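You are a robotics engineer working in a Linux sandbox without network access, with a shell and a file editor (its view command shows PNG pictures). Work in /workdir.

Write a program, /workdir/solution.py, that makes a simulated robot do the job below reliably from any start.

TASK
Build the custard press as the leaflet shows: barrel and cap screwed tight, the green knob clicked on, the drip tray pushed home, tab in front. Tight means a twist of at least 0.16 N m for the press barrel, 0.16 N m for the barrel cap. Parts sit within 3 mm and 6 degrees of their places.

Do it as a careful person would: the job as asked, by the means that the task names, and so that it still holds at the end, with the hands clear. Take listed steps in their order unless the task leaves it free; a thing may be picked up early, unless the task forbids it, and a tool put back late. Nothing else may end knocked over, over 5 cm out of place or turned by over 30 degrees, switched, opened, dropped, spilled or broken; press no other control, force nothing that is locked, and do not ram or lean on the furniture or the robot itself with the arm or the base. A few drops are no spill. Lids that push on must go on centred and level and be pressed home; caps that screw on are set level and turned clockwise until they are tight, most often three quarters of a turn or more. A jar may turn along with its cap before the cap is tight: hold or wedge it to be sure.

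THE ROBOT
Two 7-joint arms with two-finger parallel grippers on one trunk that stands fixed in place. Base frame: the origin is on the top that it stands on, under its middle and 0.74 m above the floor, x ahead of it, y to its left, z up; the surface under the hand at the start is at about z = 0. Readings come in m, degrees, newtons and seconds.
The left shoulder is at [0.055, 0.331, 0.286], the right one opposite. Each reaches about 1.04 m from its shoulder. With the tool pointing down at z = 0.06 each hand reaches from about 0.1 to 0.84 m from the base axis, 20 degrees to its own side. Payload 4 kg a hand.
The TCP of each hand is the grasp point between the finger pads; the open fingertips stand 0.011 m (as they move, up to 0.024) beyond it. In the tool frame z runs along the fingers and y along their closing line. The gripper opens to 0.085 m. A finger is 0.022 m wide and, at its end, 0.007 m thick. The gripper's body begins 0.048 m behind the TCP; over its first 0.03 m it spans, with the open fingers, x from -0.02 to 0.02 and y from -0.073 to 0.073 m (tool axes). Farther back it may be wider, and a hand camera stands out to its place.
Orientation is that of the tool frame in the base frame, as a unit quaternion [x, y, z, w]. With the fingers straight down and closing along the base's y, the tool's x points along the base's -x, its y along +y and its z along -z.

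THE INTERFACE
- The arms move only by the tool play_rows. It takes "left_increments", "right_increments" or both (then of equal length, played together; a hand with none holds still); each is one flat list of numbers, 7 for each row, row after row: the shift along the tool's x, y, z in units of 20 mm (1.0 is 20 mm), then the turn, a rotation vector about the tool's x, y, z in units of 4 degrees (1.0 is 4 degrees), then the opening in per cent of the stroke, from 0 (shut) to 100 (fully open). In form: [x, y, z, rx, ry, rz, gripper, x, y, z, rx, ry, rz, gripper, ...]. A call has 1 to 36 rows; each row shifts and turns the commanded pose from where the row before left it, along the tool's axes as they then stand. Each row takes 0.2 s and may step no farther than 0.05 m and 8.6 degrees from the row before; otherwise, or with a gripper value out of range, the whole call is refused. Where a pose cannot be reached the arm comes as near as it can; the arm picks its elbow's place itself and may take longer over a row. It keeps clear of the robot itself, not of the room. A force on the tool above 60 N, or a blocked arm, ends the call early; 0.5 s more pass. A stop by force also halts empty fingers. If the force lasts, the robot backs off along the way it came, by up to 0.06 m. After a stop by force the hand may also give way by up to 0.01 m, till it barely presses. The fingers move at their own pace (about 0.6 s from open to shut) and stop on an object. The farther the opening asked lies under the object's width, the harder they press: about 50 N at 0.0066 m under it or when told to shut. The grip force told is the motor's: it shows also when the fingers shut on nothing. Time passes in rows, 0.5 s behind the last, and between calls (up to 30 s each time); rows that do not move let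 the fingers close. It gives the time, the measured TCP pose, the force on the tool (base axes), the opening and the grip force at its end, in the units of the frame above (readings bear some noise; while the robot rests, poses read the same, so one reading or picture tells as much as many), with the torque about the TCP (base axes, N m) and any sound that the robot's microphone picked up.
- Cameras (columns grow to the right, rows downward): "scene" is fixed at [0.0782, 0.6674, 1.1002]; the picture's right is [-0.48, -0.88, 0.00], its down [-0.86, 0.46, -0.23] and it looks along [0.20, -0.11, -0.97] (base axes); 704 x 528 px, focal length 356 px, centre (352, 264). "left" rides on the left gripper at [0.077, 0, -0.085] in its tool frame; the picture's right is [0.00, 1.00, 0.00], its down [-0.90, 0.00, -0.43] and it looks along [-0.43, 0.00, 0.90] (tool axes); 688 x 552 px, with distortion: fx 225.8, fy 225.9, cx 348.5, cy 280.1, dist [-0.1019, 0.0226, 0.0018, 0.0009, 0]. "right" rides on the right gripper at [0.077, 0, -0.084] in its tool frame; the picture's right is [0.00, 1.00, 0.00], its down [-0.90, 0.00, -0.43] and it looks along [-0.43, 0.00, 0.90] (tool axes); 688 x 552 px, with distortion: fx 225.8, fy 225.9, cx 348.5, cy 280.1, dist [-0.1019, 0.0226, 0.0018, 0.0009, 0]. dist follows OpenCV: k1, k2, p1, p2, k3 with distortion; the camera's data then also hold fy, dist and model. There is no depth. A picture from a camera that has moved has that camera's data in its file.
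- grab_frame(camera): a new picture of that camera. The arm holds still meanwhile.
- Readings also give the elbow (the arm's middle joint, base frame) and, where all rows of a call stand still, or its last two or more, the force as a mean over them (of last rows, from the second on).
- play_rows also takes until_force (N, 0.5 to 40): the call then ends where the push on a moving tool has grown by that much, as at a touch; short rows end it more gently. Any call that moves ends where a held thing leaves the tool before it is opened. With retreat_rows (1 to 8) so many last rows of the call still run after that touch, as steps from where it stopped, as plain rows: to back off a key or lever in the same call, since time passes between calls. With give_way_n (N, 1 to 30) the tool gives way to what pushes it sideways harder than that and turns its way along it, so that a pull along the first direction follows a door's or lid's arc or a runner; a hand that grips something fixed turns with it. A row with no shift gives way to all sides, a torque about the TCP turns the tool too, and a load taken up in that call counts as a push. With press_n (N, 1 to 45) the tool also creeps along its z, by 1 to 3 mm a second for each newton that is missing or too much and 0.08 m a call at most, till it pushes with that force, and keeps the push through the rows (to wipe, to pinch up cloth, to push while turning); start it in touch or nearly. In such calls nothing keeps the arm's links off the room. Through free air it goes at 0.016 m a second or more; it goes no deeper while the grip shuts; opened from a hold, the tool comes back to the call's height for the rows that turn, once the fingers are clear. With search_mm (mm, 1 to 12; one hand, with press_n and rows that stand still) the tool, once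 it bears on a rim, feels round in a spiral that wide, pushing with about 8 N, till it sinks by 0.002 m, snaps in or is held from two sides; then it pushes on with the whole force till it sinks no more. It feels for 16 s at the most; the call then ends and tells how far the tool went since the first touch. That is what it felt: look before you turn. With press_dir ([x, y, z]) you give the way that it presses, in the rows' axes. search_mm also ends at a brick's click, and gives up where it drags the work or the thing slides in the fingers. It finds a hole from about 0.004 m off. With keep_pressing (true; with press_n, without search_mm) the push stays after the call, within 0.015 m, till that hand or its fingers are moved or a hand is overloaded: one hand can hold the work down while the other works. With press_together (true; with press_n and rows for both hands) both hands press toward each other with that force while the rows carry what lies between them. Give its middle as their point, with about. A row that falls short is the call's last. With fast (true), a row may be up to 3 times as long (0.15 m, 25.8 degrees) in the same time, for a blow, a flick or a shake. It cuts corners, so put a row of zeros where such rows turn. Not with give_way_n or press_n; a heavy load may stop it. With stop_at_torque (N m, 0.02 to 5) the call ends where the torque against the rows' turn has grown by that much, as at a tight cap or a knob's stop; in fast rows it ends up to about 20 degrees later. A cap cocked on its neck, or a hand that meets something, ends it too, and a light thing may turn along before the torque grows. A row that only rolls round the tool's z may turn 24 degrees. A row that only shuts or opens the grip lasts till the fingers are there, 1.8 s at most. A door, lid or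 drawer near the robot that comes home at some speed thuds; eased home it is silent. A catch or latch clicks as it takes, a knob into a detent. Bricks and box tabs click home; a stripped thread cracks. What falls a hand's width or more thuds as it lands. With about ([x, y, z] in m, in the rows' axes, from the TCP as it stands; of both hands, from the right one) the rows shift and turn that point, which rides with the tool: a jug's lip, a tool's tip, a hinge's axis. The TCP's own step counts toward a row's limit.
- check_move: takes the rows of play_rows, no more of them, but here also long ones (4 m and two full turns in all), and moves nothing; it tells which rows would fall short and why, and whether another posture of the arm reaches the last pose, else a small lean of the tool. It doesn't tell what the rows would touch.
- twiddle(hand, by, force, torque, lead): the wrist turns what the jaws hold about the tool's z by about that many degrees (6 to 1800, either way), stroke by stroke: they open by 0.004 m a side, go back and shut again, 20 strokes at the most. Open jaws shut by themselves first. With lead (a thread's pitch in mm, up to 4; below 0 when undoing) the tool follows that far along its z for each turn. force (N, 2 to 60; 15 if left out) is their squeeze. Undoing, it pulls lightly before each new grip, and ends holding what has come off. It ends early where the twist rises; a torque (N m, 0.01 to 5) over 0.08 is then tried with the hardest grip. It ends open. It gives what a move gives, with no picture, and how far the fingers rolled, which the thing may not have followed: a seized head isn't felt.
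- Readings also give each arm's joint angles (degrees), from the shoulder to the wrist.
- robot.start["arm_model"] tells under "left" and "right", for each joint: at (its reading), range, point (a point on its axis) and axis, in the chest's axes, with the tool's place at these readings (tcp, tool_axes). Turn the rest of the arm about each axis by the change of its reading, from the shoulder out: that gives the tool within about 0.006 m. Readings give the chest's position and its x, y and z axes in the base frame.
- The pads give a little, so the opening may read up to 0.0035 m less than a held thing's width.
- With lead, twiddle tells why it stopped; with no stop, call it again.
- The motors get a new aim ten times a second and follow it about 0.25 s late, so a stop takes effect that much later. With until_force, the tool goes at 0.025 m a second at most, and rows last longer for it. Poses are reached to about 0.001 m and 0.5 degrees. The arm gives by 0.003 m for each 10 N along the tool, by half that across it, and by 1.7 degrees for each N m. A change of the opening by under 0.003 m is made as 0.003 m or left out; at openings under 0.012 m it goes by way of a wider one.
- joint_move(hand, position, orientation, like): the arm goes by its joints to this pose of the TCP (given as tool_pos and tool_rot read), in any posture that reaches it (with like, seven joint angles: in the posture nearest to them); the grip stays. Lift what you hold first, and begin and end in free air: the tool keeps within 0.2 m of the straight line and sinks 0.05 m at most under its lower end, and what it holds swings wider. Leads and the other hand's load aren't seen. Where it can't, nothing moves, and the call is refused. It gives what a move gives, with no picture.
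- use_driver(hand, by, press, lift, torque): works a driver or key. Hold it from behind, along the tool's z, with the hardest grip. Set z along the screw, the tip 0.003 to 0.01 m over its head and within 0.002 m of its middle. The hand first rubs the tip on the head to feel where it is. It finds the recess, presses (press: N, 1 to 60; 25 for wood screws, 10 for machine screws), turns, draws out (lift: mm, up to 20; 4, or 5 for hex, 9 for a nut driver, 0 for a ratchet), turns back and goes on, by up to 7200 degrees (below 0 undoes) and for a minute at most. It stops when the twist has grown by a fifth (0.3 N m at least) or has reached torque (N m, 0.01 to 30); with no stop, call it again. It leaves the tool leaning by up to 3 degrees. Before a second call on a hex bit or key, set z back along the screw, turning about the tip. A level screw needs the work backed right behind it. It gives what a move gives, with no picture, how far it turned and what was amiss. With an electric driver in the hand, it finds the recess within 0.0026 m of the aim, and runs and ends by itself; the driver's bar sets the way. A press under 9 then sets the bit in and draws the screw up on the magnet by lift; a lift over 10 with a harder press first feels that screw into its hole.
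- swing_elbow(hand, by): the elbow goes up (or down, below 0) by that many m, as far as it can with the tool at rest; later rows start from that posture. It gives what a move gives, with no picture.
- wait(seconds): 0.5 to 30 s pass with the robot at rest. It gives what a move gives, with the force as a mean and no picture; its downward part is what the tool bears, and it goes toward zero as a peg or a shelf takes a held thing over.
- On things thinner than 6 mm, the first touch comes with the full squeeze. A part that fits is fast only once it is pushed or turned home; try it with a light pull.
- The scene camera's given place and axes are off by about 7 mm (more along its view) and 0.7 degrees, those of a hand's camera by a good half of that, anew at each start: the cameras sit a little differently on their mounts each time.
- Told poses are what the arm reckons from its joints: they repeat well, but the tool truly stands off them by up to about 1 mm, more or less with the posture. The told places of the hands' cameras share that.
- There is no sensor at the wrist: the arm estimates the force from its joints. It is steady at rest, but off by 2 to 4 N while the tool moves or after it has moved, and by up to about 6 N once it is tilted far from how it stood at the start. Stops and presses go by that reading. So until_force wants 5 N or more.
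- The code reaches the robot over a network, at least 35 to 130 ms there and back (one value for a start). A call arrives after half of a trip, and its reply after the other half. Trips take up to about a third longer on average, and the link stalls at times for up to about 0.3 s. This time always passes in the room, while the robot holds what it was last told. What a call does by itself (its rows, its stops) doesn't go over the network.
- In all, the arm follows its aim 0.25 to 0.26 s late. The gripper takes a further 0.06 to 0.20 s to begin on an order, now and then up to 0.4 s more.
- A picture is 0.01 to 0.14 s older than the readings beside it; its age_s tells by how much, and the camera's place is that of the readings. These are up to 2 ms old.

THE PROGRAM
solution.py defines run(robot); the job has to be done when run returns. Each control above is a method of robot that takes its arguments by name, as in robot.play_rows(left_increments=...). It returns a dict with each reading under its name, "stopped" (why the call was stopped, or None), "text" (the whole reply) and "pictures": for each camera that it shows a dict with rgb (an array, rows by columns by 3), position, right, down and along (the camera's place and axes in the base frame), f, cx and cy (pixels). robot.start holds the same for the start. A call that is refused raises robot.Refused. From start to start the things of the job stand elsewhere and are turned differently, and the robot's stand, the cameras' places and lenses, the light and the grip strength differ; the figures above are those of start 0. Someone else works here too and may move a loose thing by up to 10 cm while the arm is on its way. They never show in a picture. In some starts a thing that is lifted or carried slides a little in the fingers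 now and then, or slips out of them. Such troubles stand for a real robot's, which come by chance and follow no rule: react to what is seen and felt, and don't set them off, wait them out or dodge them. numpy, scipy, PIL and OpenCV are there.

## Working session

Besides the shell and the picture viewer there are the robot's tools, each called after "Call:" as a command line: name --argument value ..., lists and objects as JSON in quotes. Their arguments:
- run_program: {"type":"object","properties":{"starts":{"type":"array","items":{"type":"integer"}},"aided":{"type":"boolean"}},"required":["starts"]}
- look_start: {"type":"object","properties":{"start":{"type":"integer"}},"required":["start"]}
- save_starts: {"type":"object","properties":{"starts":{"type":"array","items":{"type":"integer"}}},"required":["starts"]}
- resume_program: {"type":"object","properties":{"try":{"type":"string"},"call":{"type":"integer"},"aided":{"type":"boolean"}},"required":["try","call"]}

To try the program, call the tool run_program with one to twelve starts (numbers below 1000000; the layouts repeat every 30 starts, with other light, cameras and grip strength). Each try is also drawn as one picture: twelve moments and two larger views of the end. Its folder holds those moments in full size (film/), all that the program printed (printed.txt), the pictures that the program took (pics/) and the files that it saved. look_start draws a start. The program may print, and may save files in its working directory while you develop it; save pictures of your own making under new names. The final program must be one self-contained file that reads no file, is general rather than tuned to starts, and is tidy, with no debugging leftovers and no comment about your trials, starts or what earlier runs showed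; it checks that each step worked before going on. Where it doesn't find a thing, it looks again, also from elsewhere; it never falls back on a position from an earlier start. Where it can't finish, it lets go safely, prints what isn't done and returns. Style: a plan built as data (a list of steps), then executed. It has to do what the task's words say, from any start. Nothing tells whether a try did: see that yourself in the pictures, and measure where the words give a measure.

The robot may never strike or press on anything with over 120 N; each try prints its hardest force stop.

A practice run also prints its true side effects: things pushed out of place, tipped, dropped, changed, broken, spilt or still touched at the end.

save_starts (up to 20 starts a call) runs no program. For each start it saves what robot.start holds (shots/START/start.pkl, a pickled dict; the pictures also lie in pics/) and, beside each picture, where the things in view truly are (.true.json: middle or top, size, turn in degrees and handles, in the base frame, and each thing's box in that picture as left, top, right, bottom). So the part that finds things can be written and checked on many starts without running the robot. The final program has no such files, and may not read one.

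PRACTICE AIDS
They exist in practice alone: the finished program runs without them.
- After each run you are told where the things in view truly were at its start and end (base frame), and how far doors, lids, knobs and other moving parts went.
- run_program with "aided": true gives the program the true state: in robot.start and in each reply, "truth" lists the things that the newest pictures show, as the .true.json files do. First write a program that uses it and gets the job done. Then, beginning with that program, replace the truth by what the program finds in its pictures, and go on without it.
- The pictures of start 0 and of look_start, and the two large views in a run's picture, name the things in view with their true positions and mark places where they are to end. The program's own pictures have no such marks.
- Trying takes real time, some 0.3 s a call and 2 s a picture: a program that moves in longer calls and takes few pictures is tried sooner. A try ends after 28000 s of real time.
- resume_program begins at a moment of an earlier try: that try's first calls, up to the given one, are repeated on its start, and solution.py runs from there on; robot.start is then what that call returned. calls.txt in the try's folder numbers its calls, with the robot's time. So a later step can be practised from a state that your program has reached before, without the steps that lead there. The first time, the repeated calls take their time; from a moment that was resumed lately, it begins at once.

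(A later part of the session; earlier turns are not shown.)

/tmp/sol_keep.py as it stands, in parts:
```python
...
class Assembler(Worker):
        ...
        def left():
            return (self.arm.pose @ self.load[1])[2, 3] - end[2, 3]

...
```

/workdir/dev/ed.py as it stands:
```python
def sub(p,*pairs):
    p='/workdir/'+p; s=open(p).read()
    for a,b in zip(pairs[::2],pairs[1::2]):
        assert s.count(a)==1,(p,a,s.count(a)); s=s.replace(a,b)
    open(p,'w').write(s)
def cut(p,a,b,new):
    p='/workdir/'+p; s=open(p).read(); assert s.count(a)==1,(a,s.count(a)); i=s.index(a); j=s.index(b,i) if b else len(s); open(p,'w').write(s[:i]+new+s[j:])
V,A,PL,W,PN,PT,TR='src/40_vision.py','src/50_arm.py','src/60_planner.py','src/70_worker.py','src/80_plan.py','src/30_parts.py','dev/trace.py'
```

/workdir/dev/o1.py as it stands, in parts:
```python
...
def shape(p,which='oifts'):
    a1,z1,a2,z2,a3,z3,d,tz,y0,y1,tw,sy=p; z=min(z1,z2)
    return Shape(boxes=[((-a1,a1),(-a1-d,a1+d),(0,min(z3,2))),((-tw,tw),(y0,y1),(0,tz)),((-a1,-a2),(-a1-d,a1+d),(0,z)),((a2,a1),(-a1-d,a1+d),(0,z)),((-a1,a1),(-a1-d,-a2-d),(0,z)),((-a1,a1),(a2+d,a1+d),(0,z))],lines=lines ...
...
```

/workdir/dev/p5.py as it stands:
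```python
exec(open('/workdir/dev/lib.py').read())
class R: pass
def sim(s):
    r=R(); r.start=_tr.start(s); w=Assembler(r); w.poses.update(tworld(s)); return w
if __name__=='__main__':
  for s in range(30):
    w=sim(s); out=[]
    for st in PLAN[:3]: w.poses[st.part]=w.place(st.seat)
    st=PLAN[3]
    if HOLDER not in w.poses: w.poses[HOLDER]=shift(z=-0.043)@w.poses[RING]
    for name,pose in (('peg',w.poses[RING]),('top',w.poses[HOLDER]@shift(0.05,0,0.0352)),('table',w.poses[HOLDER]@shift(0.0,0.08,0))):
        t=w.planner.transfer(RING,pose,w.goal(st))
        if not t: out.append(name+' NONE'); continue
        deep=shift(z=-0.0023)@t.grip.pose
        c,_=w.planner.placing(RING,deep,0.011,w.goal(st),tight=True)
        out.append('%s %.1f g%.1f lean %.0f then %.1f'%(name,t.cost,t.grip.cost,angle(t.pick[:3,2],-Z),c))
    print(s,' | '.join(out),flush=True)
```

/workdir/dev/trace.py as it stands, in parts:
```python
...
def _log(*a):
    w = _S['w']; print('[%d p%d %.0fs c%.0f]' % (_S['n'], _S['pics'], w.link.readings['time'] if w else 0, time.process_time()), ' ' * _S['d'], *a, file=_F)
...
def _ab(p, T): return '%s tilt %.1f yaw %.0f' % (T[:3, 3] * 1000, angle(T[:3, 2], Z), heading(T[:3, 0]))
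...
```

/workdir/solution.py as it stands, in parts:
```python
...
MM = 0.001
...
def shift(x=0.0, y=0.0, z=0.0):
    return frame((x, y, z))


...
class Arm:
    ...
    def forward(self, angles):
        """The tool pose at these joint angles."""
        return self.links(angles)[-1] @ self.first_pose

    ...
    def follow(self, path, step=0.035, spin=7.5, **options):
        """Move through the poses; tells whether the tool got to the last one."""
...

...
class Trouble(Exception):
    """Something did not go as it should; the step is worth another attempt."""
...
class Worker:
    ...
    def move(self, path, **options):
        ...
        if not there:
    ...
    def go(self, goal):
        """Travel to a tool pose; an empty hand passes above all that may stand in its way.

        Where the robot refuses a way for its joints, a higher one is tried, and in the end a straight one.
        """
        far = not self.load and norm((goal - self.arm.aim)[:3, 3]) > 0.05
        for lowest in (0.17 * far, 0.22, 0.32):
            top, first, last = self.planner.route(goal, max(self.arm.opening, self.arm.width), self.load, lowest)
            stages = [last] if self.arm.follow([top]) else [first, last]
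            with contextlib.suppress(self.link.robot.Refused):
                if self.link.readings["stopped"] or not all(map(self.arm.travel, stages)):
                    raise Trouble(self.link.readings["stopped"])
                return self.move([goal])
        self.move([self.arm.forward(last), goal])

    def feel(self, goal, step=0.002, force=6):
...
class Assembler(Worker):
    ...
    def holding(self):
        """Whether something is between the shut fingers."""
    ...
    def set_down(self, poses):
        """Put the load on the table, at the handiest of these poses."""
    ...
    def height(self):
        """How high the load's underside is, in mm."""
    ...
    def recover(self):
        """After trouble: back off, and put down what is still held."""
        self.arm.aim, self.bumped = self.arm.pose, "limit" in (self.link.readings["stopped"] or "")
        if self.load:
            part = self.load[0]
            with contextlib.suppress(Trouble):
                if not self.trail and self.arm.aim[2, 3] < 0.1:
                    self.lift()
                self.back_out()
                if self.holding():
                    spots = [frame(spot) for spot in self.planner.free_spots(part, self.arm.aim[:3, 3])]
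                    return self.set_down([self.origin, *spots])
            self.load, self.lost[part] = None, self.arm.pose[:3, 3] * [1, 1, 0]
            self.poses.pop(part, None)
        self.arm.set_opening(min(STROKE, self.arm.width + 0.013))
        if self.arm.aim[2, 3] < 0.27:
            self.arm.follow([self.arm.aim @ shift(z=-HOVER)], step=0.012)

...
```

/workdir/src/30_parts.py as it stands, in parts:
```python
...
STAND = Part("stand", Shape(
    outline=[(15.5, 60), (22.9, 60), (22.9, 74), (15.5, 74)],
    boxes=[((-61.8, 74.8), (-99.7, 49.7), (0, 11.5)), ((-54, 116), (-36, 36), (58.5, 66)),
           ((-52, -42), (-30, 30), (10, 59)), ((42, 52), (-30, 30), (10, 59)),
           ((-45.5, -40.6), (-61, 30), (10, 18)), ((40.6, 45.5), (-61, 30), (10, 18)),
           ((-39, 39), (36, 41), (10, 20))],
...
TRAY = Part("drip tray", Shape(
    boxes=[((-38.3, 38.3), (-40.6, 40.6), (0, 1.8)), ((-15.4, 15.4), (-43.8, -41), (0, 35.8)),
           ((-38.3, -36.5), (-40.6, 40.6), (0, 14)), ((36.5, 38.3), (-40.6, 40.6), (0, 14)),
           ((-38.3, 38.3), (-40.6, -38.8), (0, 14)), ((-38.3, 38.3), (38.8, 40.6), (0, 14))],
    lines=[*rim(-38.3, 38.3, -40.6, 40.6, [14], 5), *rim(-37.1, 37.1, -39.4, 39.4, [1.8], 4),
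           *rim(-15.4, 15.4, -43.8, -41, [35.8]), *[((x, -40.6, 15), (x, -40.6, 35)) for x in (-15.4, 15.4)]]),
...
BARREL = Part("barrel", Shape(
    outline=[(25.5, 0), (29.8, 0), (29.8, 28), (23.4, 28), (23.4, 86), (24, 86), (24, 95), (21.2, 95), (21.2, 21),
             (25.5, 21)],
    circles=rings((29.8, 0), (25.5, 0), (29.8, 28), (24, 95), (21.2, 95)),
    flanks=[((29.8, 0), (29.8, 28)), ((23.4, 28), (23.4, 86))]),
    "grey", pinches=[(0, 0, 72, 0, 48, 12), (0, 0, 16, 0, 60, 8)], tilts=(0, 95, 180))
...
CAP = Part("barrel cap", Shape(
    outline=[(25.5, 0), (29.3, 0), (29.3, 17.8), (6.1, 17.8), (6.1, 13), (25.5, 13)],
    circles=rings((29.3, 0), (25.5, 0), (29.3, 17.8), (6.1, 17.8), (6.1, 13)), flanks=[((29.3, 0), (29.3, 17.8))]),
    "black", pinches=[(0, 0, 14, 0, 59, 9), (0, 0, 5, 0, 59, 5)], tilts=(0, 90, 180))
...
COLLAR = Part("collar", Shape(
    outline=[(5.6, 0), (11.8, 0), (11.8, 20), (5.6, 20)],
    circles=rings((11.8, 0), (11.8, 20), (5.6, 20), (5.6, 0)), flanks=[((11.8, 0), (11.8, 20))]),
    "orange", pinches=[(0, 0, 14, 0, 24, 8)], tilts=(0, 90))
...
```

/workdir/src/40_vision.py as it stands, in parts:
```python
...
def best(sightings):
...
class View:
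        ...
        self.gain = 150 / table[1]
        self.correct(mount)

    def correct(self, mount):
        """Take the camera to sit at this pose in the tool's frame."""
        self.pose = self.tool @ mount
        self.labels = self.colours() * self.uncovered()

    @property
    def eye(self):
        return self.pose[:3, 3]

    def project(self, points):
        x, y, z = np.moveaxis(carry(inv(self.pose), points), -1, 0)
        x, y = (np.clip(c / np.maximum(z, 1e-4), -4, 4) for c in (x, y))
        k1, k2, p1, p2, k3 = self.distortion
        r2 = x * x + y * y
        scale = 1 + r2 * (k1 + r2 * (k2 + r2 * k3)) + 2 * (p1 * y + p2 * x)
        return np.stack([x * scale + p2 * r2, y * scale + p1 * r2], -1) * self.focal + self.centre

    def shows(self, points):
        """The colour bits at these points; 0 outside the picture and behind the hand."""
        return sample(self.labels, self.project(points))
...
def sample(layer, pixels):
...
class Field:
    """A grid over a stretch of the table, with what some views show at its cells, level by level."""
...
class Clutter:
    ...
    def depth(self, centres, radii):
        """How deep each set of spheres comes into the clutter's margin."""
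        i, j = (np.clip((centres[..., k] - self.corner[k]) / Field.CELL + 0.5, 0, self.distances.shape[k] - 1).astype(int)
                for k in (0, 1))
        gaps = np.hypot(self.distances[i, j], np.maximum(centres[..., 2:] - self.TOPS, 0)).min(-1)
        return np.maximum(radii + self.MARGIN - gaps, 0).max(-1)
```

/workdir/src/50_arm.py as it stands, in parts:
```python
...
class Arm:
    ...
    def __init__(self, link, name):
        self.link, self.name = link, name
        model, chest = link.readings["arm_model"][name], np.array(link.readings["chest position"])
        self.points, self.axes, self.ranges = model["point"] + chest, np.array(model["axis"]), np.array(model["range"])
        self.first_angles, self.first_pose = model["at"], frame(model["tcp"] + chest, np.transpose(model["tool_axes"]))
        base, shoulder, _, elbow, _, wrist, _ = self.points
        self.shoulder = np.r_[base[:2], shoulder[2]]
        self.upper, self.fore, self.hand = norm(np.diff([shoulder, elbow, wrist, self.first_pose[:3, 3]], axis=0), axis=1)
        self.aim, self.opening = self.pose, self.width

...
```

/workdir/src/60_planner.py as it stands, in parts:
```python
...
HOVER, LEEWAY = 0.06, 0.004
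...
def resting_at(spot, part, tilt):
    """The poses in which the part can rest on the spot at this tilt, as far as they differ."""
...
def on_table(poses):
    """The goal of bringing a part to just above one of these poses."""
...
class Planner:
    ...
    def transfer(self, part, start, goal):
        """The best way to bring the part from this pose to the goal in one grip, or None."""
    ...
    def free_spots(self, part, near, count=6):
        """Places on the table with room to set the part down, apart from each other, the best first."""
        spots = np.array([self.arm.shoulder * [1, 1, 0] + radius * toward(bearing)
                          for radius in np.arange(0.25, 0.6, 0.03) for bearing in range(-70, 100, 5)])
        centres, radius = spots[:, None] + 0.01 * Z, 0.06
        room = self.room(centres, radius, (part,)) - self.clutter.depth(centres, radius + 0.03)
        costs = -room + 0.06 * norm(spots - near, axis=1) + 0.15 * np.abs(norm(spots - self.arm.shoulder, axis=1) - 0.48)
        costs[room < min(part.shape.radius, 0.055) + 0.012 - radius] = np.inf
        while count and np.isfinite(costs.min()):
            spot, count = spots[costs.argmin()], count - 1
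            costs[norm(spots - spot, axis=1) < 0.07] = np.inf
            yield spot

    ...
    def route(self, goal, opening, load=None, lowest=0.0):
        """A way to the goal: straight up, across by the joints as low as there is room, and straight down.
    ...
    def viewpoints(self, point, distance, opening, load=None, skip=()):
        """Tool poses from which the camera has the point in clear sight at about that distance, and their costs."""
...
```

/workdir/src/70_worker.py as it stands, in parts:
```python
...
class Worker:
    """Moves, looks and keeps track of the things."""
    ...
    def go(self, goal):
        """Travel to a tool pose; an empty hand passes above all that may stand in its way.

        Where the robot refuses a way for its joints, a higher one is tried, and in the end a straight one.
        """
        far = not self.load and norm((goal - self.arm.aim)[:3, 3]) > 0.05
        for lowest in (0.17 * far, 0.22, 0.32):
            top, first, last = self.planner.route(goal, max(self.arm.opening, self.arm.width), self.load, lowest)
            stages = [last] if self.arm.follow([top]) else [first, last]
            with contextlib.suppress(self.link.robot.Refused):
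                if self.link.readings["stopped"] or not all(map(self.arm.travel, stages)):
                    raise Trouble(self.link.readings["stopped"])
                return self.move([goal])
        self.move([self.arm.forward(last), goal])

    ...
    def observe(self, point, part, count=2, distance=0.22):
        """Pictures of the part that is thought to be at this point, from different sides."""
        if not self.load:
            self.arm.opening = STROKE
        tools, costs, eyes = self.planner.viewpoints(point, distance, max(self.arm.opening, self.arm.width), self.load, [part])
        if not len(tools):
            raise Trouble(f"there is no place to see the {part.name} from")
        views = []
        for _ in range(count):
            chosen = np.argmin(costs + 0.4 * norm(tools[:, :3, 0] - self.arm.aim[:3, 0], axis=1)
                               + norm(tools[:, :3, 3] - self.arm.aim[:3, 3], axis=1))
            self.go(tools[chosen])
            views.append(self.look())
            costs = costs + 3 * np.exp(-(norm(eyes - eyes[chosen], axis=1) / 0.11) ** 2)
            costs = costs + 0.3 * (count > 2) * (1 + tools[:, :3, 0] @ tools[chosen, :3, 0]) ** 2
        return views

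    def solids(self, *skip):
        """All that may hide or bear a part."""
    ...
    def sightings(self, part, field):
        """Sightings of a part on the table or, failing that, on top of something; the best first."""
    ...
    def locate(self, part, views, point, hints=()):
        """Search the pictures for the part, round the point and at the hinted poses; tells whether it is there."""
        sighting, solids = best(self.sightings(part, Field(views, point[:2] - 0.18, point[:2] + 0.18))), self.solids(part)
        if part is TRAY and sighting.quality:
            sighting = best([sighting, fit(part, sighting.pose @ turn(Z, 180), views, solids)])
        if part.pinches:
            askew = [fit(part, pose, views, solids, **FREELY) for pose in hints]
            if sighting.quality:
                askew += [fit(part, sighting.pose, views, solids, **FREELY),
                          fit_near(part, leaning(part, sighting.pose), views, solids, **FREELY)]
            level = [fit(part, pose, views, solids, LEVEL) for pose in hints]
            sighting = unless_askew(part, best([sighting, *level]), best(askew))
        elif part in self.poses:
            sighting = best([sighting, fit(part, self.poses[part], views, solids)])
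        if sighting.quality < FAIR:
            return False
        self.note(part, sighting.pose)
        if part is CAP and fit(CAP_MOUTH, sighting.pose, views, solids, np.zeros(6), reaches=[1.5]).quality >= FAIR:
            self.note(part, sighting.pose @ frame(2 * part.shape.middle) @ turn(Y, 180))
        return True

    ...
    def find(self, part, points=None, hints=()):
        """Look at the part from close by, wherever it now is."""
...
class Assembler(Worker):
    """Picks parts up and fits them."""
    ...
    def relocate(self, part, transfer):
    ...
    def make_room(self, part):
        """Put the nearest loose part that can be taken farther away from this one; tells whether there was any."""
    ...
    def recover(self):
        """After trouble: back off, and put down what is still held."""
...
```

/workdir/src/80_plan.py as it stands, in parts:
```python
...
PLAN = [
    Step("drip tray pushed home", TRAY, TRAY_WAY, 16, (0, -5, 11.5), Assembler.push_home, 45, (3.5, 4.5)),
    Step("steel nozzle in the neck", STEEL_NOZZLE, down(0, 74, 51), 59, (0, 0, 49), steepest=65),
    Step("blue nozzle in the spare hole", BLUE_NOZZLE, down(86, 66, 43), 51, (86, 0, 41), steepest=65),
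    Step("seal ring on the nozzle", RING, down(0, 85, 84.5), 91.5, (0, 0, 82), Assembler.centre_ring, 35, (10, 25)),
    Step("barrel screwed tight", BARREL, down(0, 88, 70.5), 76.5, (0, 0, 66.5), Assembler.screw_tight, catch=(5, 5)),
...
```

View /workdir/v/a.png

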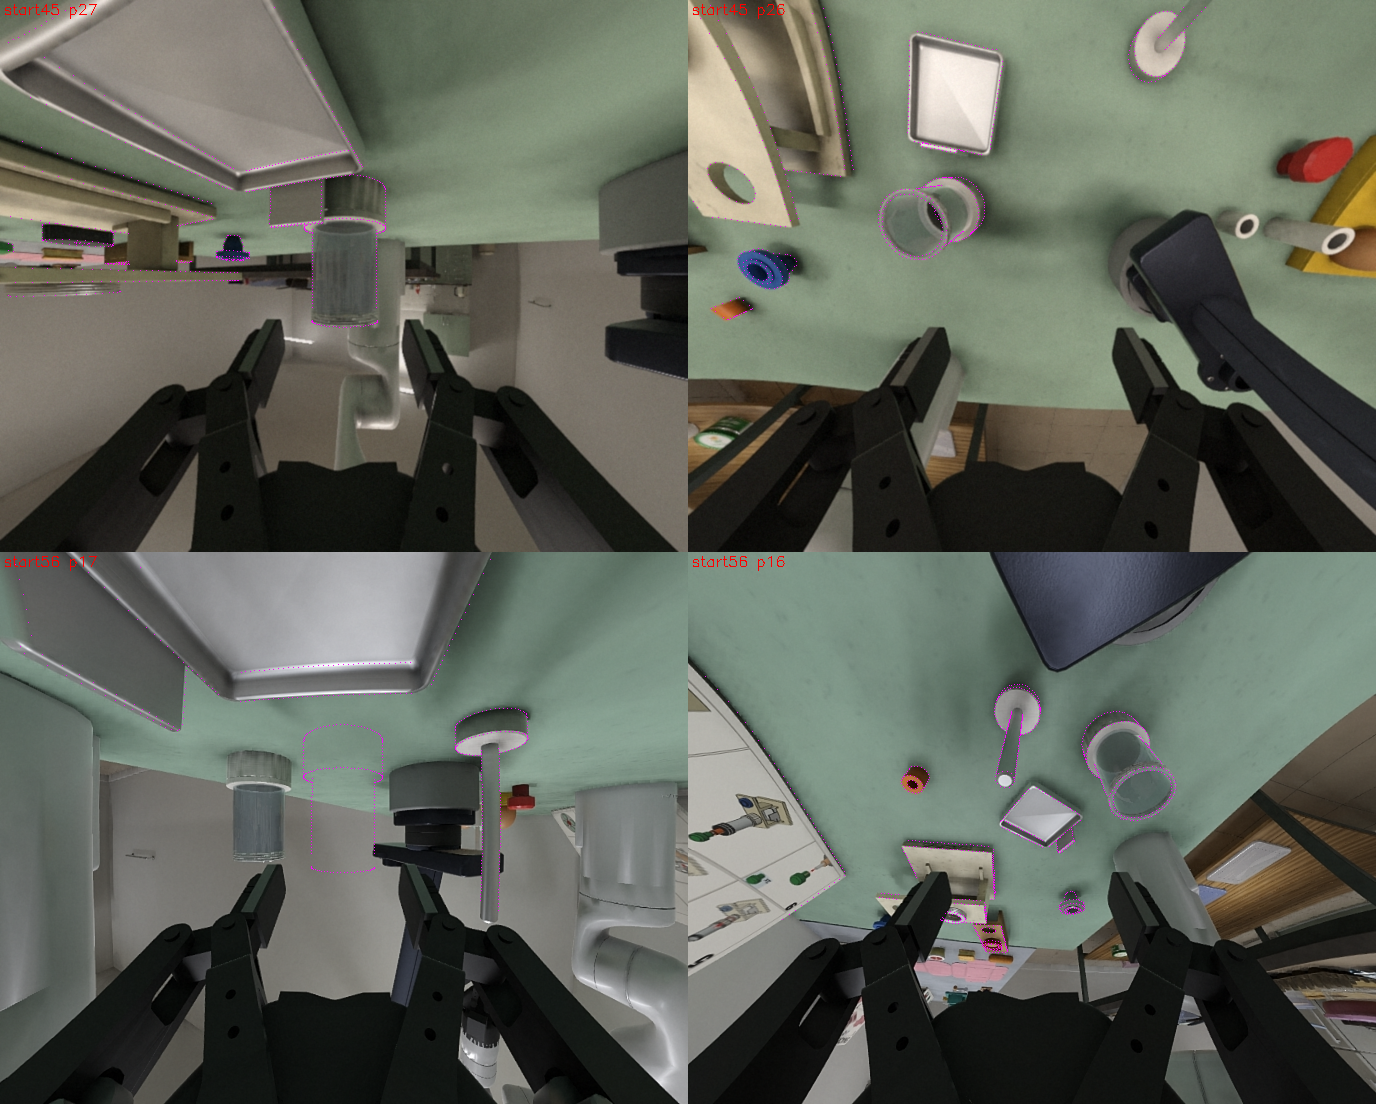

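```bash
cd /workdir && python - <<'E'
exec(open('dev/ed.py').read())
sub(W,'''        Where the robot refuses a way for its joints, a higher one is tried, and in the end a straight one.
''','''        Where the robot refuses a way for its joints, a higher one is tried.
''','''        self.move([self.arm.forward(last), goal])
''','''        raise Trouble("the arm finds no way there")
''','''                    return self.set_down([self.origin, *spots])
''','''                    return self.set_down([self.origin, *spots])
            if self.holding():
                self.arm.follow([shift(z=-self.height() * MM) @ self.arm.aim], step=0.005, until_force=6)
''')
E
cat build.sh b.sh; ./build.sh src/[1-8]0*.py; awk 'length>120{print FILENAME": "FNR": "length}' src/*.py; python -m pyflakes solution.py 2>&1 | head; python - <<'E'
import re,ast,collections
s=open('/workdir/solution.py').read(); t=ast.parse(s)
names=set()
for n in ast.walk(t):
    if isinstance(n,(ast.FunctionDef,ast.ClassDef)): names.add(n.name)
    if isinstance(n,ast.Name) and isinstance(n.ctx,ast.Store): names.add(n.id)
    if isinstance(n,ast.Attribute) and isinstance(n.ctx,ast.Store): names.add(n.attr)
    if isinstance(n,ast.arg): names.add(n.arg)
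print([n for n in names if len(re.findall(r'\b'+n+r'\b',s))<2])
E
head -20 solution.py
```

```text
#!/bin/bash
# usage: build.sh files... -> solution.py
out=/workdir/solution.py; : > $out
for f in "$@"; do cat $f >> $out; printf '\n\n' >> $out; done
python - <<'P'
s=open('/workdir/solution.py').read().rstrip()+'\n'
open('/workdir/solution.py','w').write(s); compile(s,'solution.py','exec')
P
#!/bin/bash
cd /workdir; ./build.sh src/[1-8]0*.py dev/trace.py
src/40_vision.py: 412: 122
src/50_arm.py: 37: 122
src/60_planner.py: 146: 121
src/70_worker.py: 116: 127
src/70_worker.py: 174: 122
python3.13: No module named pyflakes
[]
import contextlib
import copy
import itertools
import re
from collections import namedtuple
from functools import cached_property

import cv2
import numpy as np
from numpy.linalg import inv, norm
from scipy.spatial.transform import Rotation

# ----------------------------------------------------------------------------
# Geometry. Poses are 4 x 4 matrices; lengths are in m and angles in degrees.
# ----------------------------------------------------------------------------

MM = 0.001
X, Y, Z = np.eye(3)
```

```bash
cd /workdir && python - <<'E'
exec(open('dev/ed.py').read())
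sub(V,'''        i, j = (np.clip((centres[..., k] - self.corner[k]) / Field.CELL + 0.5, 0, self.distances.shape[k] - 1).astype(int)
                for k in (0, 1))
        gaps = np.hypot(self.distances[i, j], np.maximum(centres[..., 2:] - self.TOPS, 0)).min(-1)
''','''        level = sample(self.distances, (centres[..., :2] - self.corner)[..., ::-1] / Field.CELL)
        gaps = np.hypot(level, np.maximum(centres[..., 2:] - self.TOPS, 0)).min(-1)
''')
sub(A,'''        self.upper, self.fore, self.hand = norm(np.diff([shoulder, elbow, wrist, self.first_pose[:3, 3]], axis=0), axis=1)
''','''        self.upper, self.fore = norm(elbow - shoulder), norm(wrist - elbow)
        self.hand = norm(self.first_pose[:3, 3] - wrist)
''','''

# ----------------------------------------------------------------------------
# The arms''','''# ----------------------------------------------------------------------------
# The arms''')
sub(PL,'''        costs = -room + 0.06 * norm(spots - near, axis=1) + 0.15 * np.abs(norm(spots - self.arm.shoulder, axis=1) - 0.48)
''','''        reach = norm(spots - self.arm.shoulder, axis=1)
        costs = 0.06 * norm(spots - near, axis=1) + 0.15 * np.abs(reach - 0.48) - room
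''')
sub(W,'''        tools, costs, eyes = self.planner.viewpoints(point, distance, max(self.arm.opening, self.arm.width), self.load, [part])
''','''        tools, costs, eyes = self.planner.viewpoints(point, distance, self.arm.spread, self.load, [part])
''','''self.planner.route(goal, max(self.arm.opening, self.arm.width), self.load, lowest)''','''self.planner.route(goal, self.arm.spread, self.load, lowest)''',
'''        sighting, solids = best(self.sightings(part, Field(views, point[:2] - 0.18, point[:2] + 0.18))), self.solids(part)
''','''        solids = self.solids(part)
        sighting = best(self.sightings(part, Field(views, point[:2] - 0.18, point[:2] + 0.18)))
''')
sub(A,'''    # Reach
''','''    @property
    def spread(self):
        """How wide the fingers are or are about to be."""
        return max(self.opening, self.width)

    # Reach
''')
sub('src/10_geometry.py','import contextlib\n','''"""Builds the custard press with the left arm and its hand camera.

The things are found by fitting models of their edges to pictures. The job itself is PLAN, at the end of this file.
Each of its steps is checked by sight, and is tried again from whatever state a mishap has left.
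"""

import contextlib
''')
E
awk 'length>120{print FILENAME": "FNR": "length}' src/*.py; ./b.sh; python dev/p9.py 2>&1 | tail -3; sed -n 1,40p dev/p9.py
```

```text
exec(open('/workdir/dev/p5.py').read().split("if __name__")[0])
def scene(run):
    s=int(run.split('start')[1]); w=sim(s%30); R=records(run); w.poses.clear()
    w.poses.update({BYNAME[n]:T for n,T in R[15]['poses'].items()})
    V=[mk(r,R[15]['mount']) for r in R[:10]]
    w.planner.clutter=Clutter(Field(V,*TABLE_AREA),w.solids()); return w
def chain(w,st):
    out=[]; part=st.part
    for _ in range(4):
        t=time.time(); direct=w.planner.transfer(part,w.poses[part],w.goal(st))
        so=None if direct and direct.cost<7 else w.planner.stopover(part,w.goal(st))
        if direct and not (so and so.cost+3<direct.cost): return True,out+['direct %.1f l%.0f/%.0f'%(direct.cost,angle(direct.pick[:3,2],-Z),angle(direct.grip.pose[:3,2],-Z))]
        if not so: return False,out+['NONE %.0fs'%(time.time()-t)]
        out.append('to t%.0f c%.1f l%.0f w%.0f %.0fs'%(angle(so.target[:3,2],Z),so.cost,angle(so.pick[:3,2],-Z),so.grip.width*1000,time.time()-t)); w.poses[part]=so.target if abs(angle(so.target[:3,2],Z)-82)>1 else frame(carry(so.target,part.shape.middle)*[1,1,0])@turn(Z,heading(so.target[:3,2]))@part.resting(part.tilts[1])
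    return False,out
if __name__=='__main__':
  for run in sys.argv[1:]:
    rng=np.random.default_rng(int(run.split('start')[1])); w0=scene(run); base=dict(w0.poses)
    for k,tilt in ((8,180),(8,64),(6,180),(6,90),(1,180),(4,180),(4,95),(5,98),(7,90)):
        st=PLAN[k]; w=w0; w.poses.clear(); w.poses.update(base)
        for s2 in PLAN[:k]: w.poses[s2.part]=w.place(s2.seat)
        for _ in range(200):
            p=(base[st.part]if rng.random()<0.5 else base[STAND])[:3,3]*[1,1,0]+np.r_[rng.normal(0,0.08,2),0]
            T=frame(p)@turn(Z,rng.uniform(0,360))@st.part.resting(tilt); pts=carry(T,st.part.shape.skin)[None]
            if w.planner.room(pts,0.0,(st.part,))[0]>0.002 and w.planner.clutter.depth(pts,np.zeros(pts.shape[1]))[0]<0.004: break
        w.poses[st.part]=T; ok,out=chain(w,st)
        print(run,st.part.name,tilt,(p*1000).round(),'gap %.0f'%(1000*w.planner.room(pts,0.0,(st.part,))[0]),'OK' if ok else 'FAIL',' | '.join(out),flush=True)
```

```bash
cd /workdir && timeout 500 python dev/p9.py 036_start47 2>&1 | tail -9; cat > dev/x6.py <<'E'
_stock = Worker.take_stock
def _mess(self):
    _stock(self)
    rng = np.random.default_rng(int(abs(self.poses[STAND][0, 3]) * 1e5))
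    try:
        if rng.random() < 0.5:
            _log('MESS room', self.make_room([TRAY, BARREL, COLLAR][rng.integers(3)])); return
        part = CAP
        self.find(part)
        for tilt in (86, 150):
            t = None
            for spot in self.planner.free_spots(part, self.poses[part][:3, 3], 5):
                t = self.planner.transfer(part, self.poses[part], on_table(resting_at(spot, part, tilt)[::2]))
                if t: break
            _log('MESS', part.name, tilt, t and (round(float(t.cost), 1), _ab(part, t.target)))
            if not t: break
            self.relocate(part, t._replace(target=shift(z=-LEEWAY) @ t.target)); _log('MESSED', part.name, _ab(part, self.poses[part]))
    except Trouble as e:
        _log('MESS trouble', e); self.recover()
Assembler.take_stock = _mess
E
./build.sh src/[1-8]0*.py dev/trace.py dev/x6.py
```

```text
036_start47 knob 180 [374.  66.   0.] gap 40 OK to t82 c9.6 l55 w23 28s | direct 2.6 l40/25
036_start47 knob 64 [510. 369.   0.] gap 14 OK to t0 c4.9 l27 w42 2s | direct 0.0 l0/0
036_start47 barrel cap 180 [488. 271.   0.] gap 40 OK to t90 c10.0 l35 w59 28s | to t0 c4.5 l46 w59 2s | direct 0.3 l0/0
036_start47 barrel cap 90 [454. 201.   0.] gap 3 OK to t0 c5.8 l25 w59 3s | direct 0.3 l0/0
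036_start47 steel nozzle 180 [331. 427.   0.] gap 33 OK to t82 c9.6 l55 w28 20s | direct 3.8 l38/25
036_start47 barrel 180 [214. -99.   0.] gap 40 OK to t95 c8.1 l45 w48 21s | to t0 c4.5 l20 w48 4s | direct 0.0 l0/0
036_start47 barrel 95 [ 124. -124.    0.] gap 40 OK to t0 c4.4 l36 w48 3s | direct 0.0 l0/0
036_start47 piston 98 [152. 108.   0.] gap 40 OK to t98 c9.3 l7 w10 21s | to t0 c6.4 l33 w10 3s | direct 0.0 l0/0
036_start47 collar 90 [344. 124.   0.] gap 5 OK to t90 c13.4 l21 w24 25s | to t0 c6.6 l35 w24 5s | direct 1.5 l0/0
```

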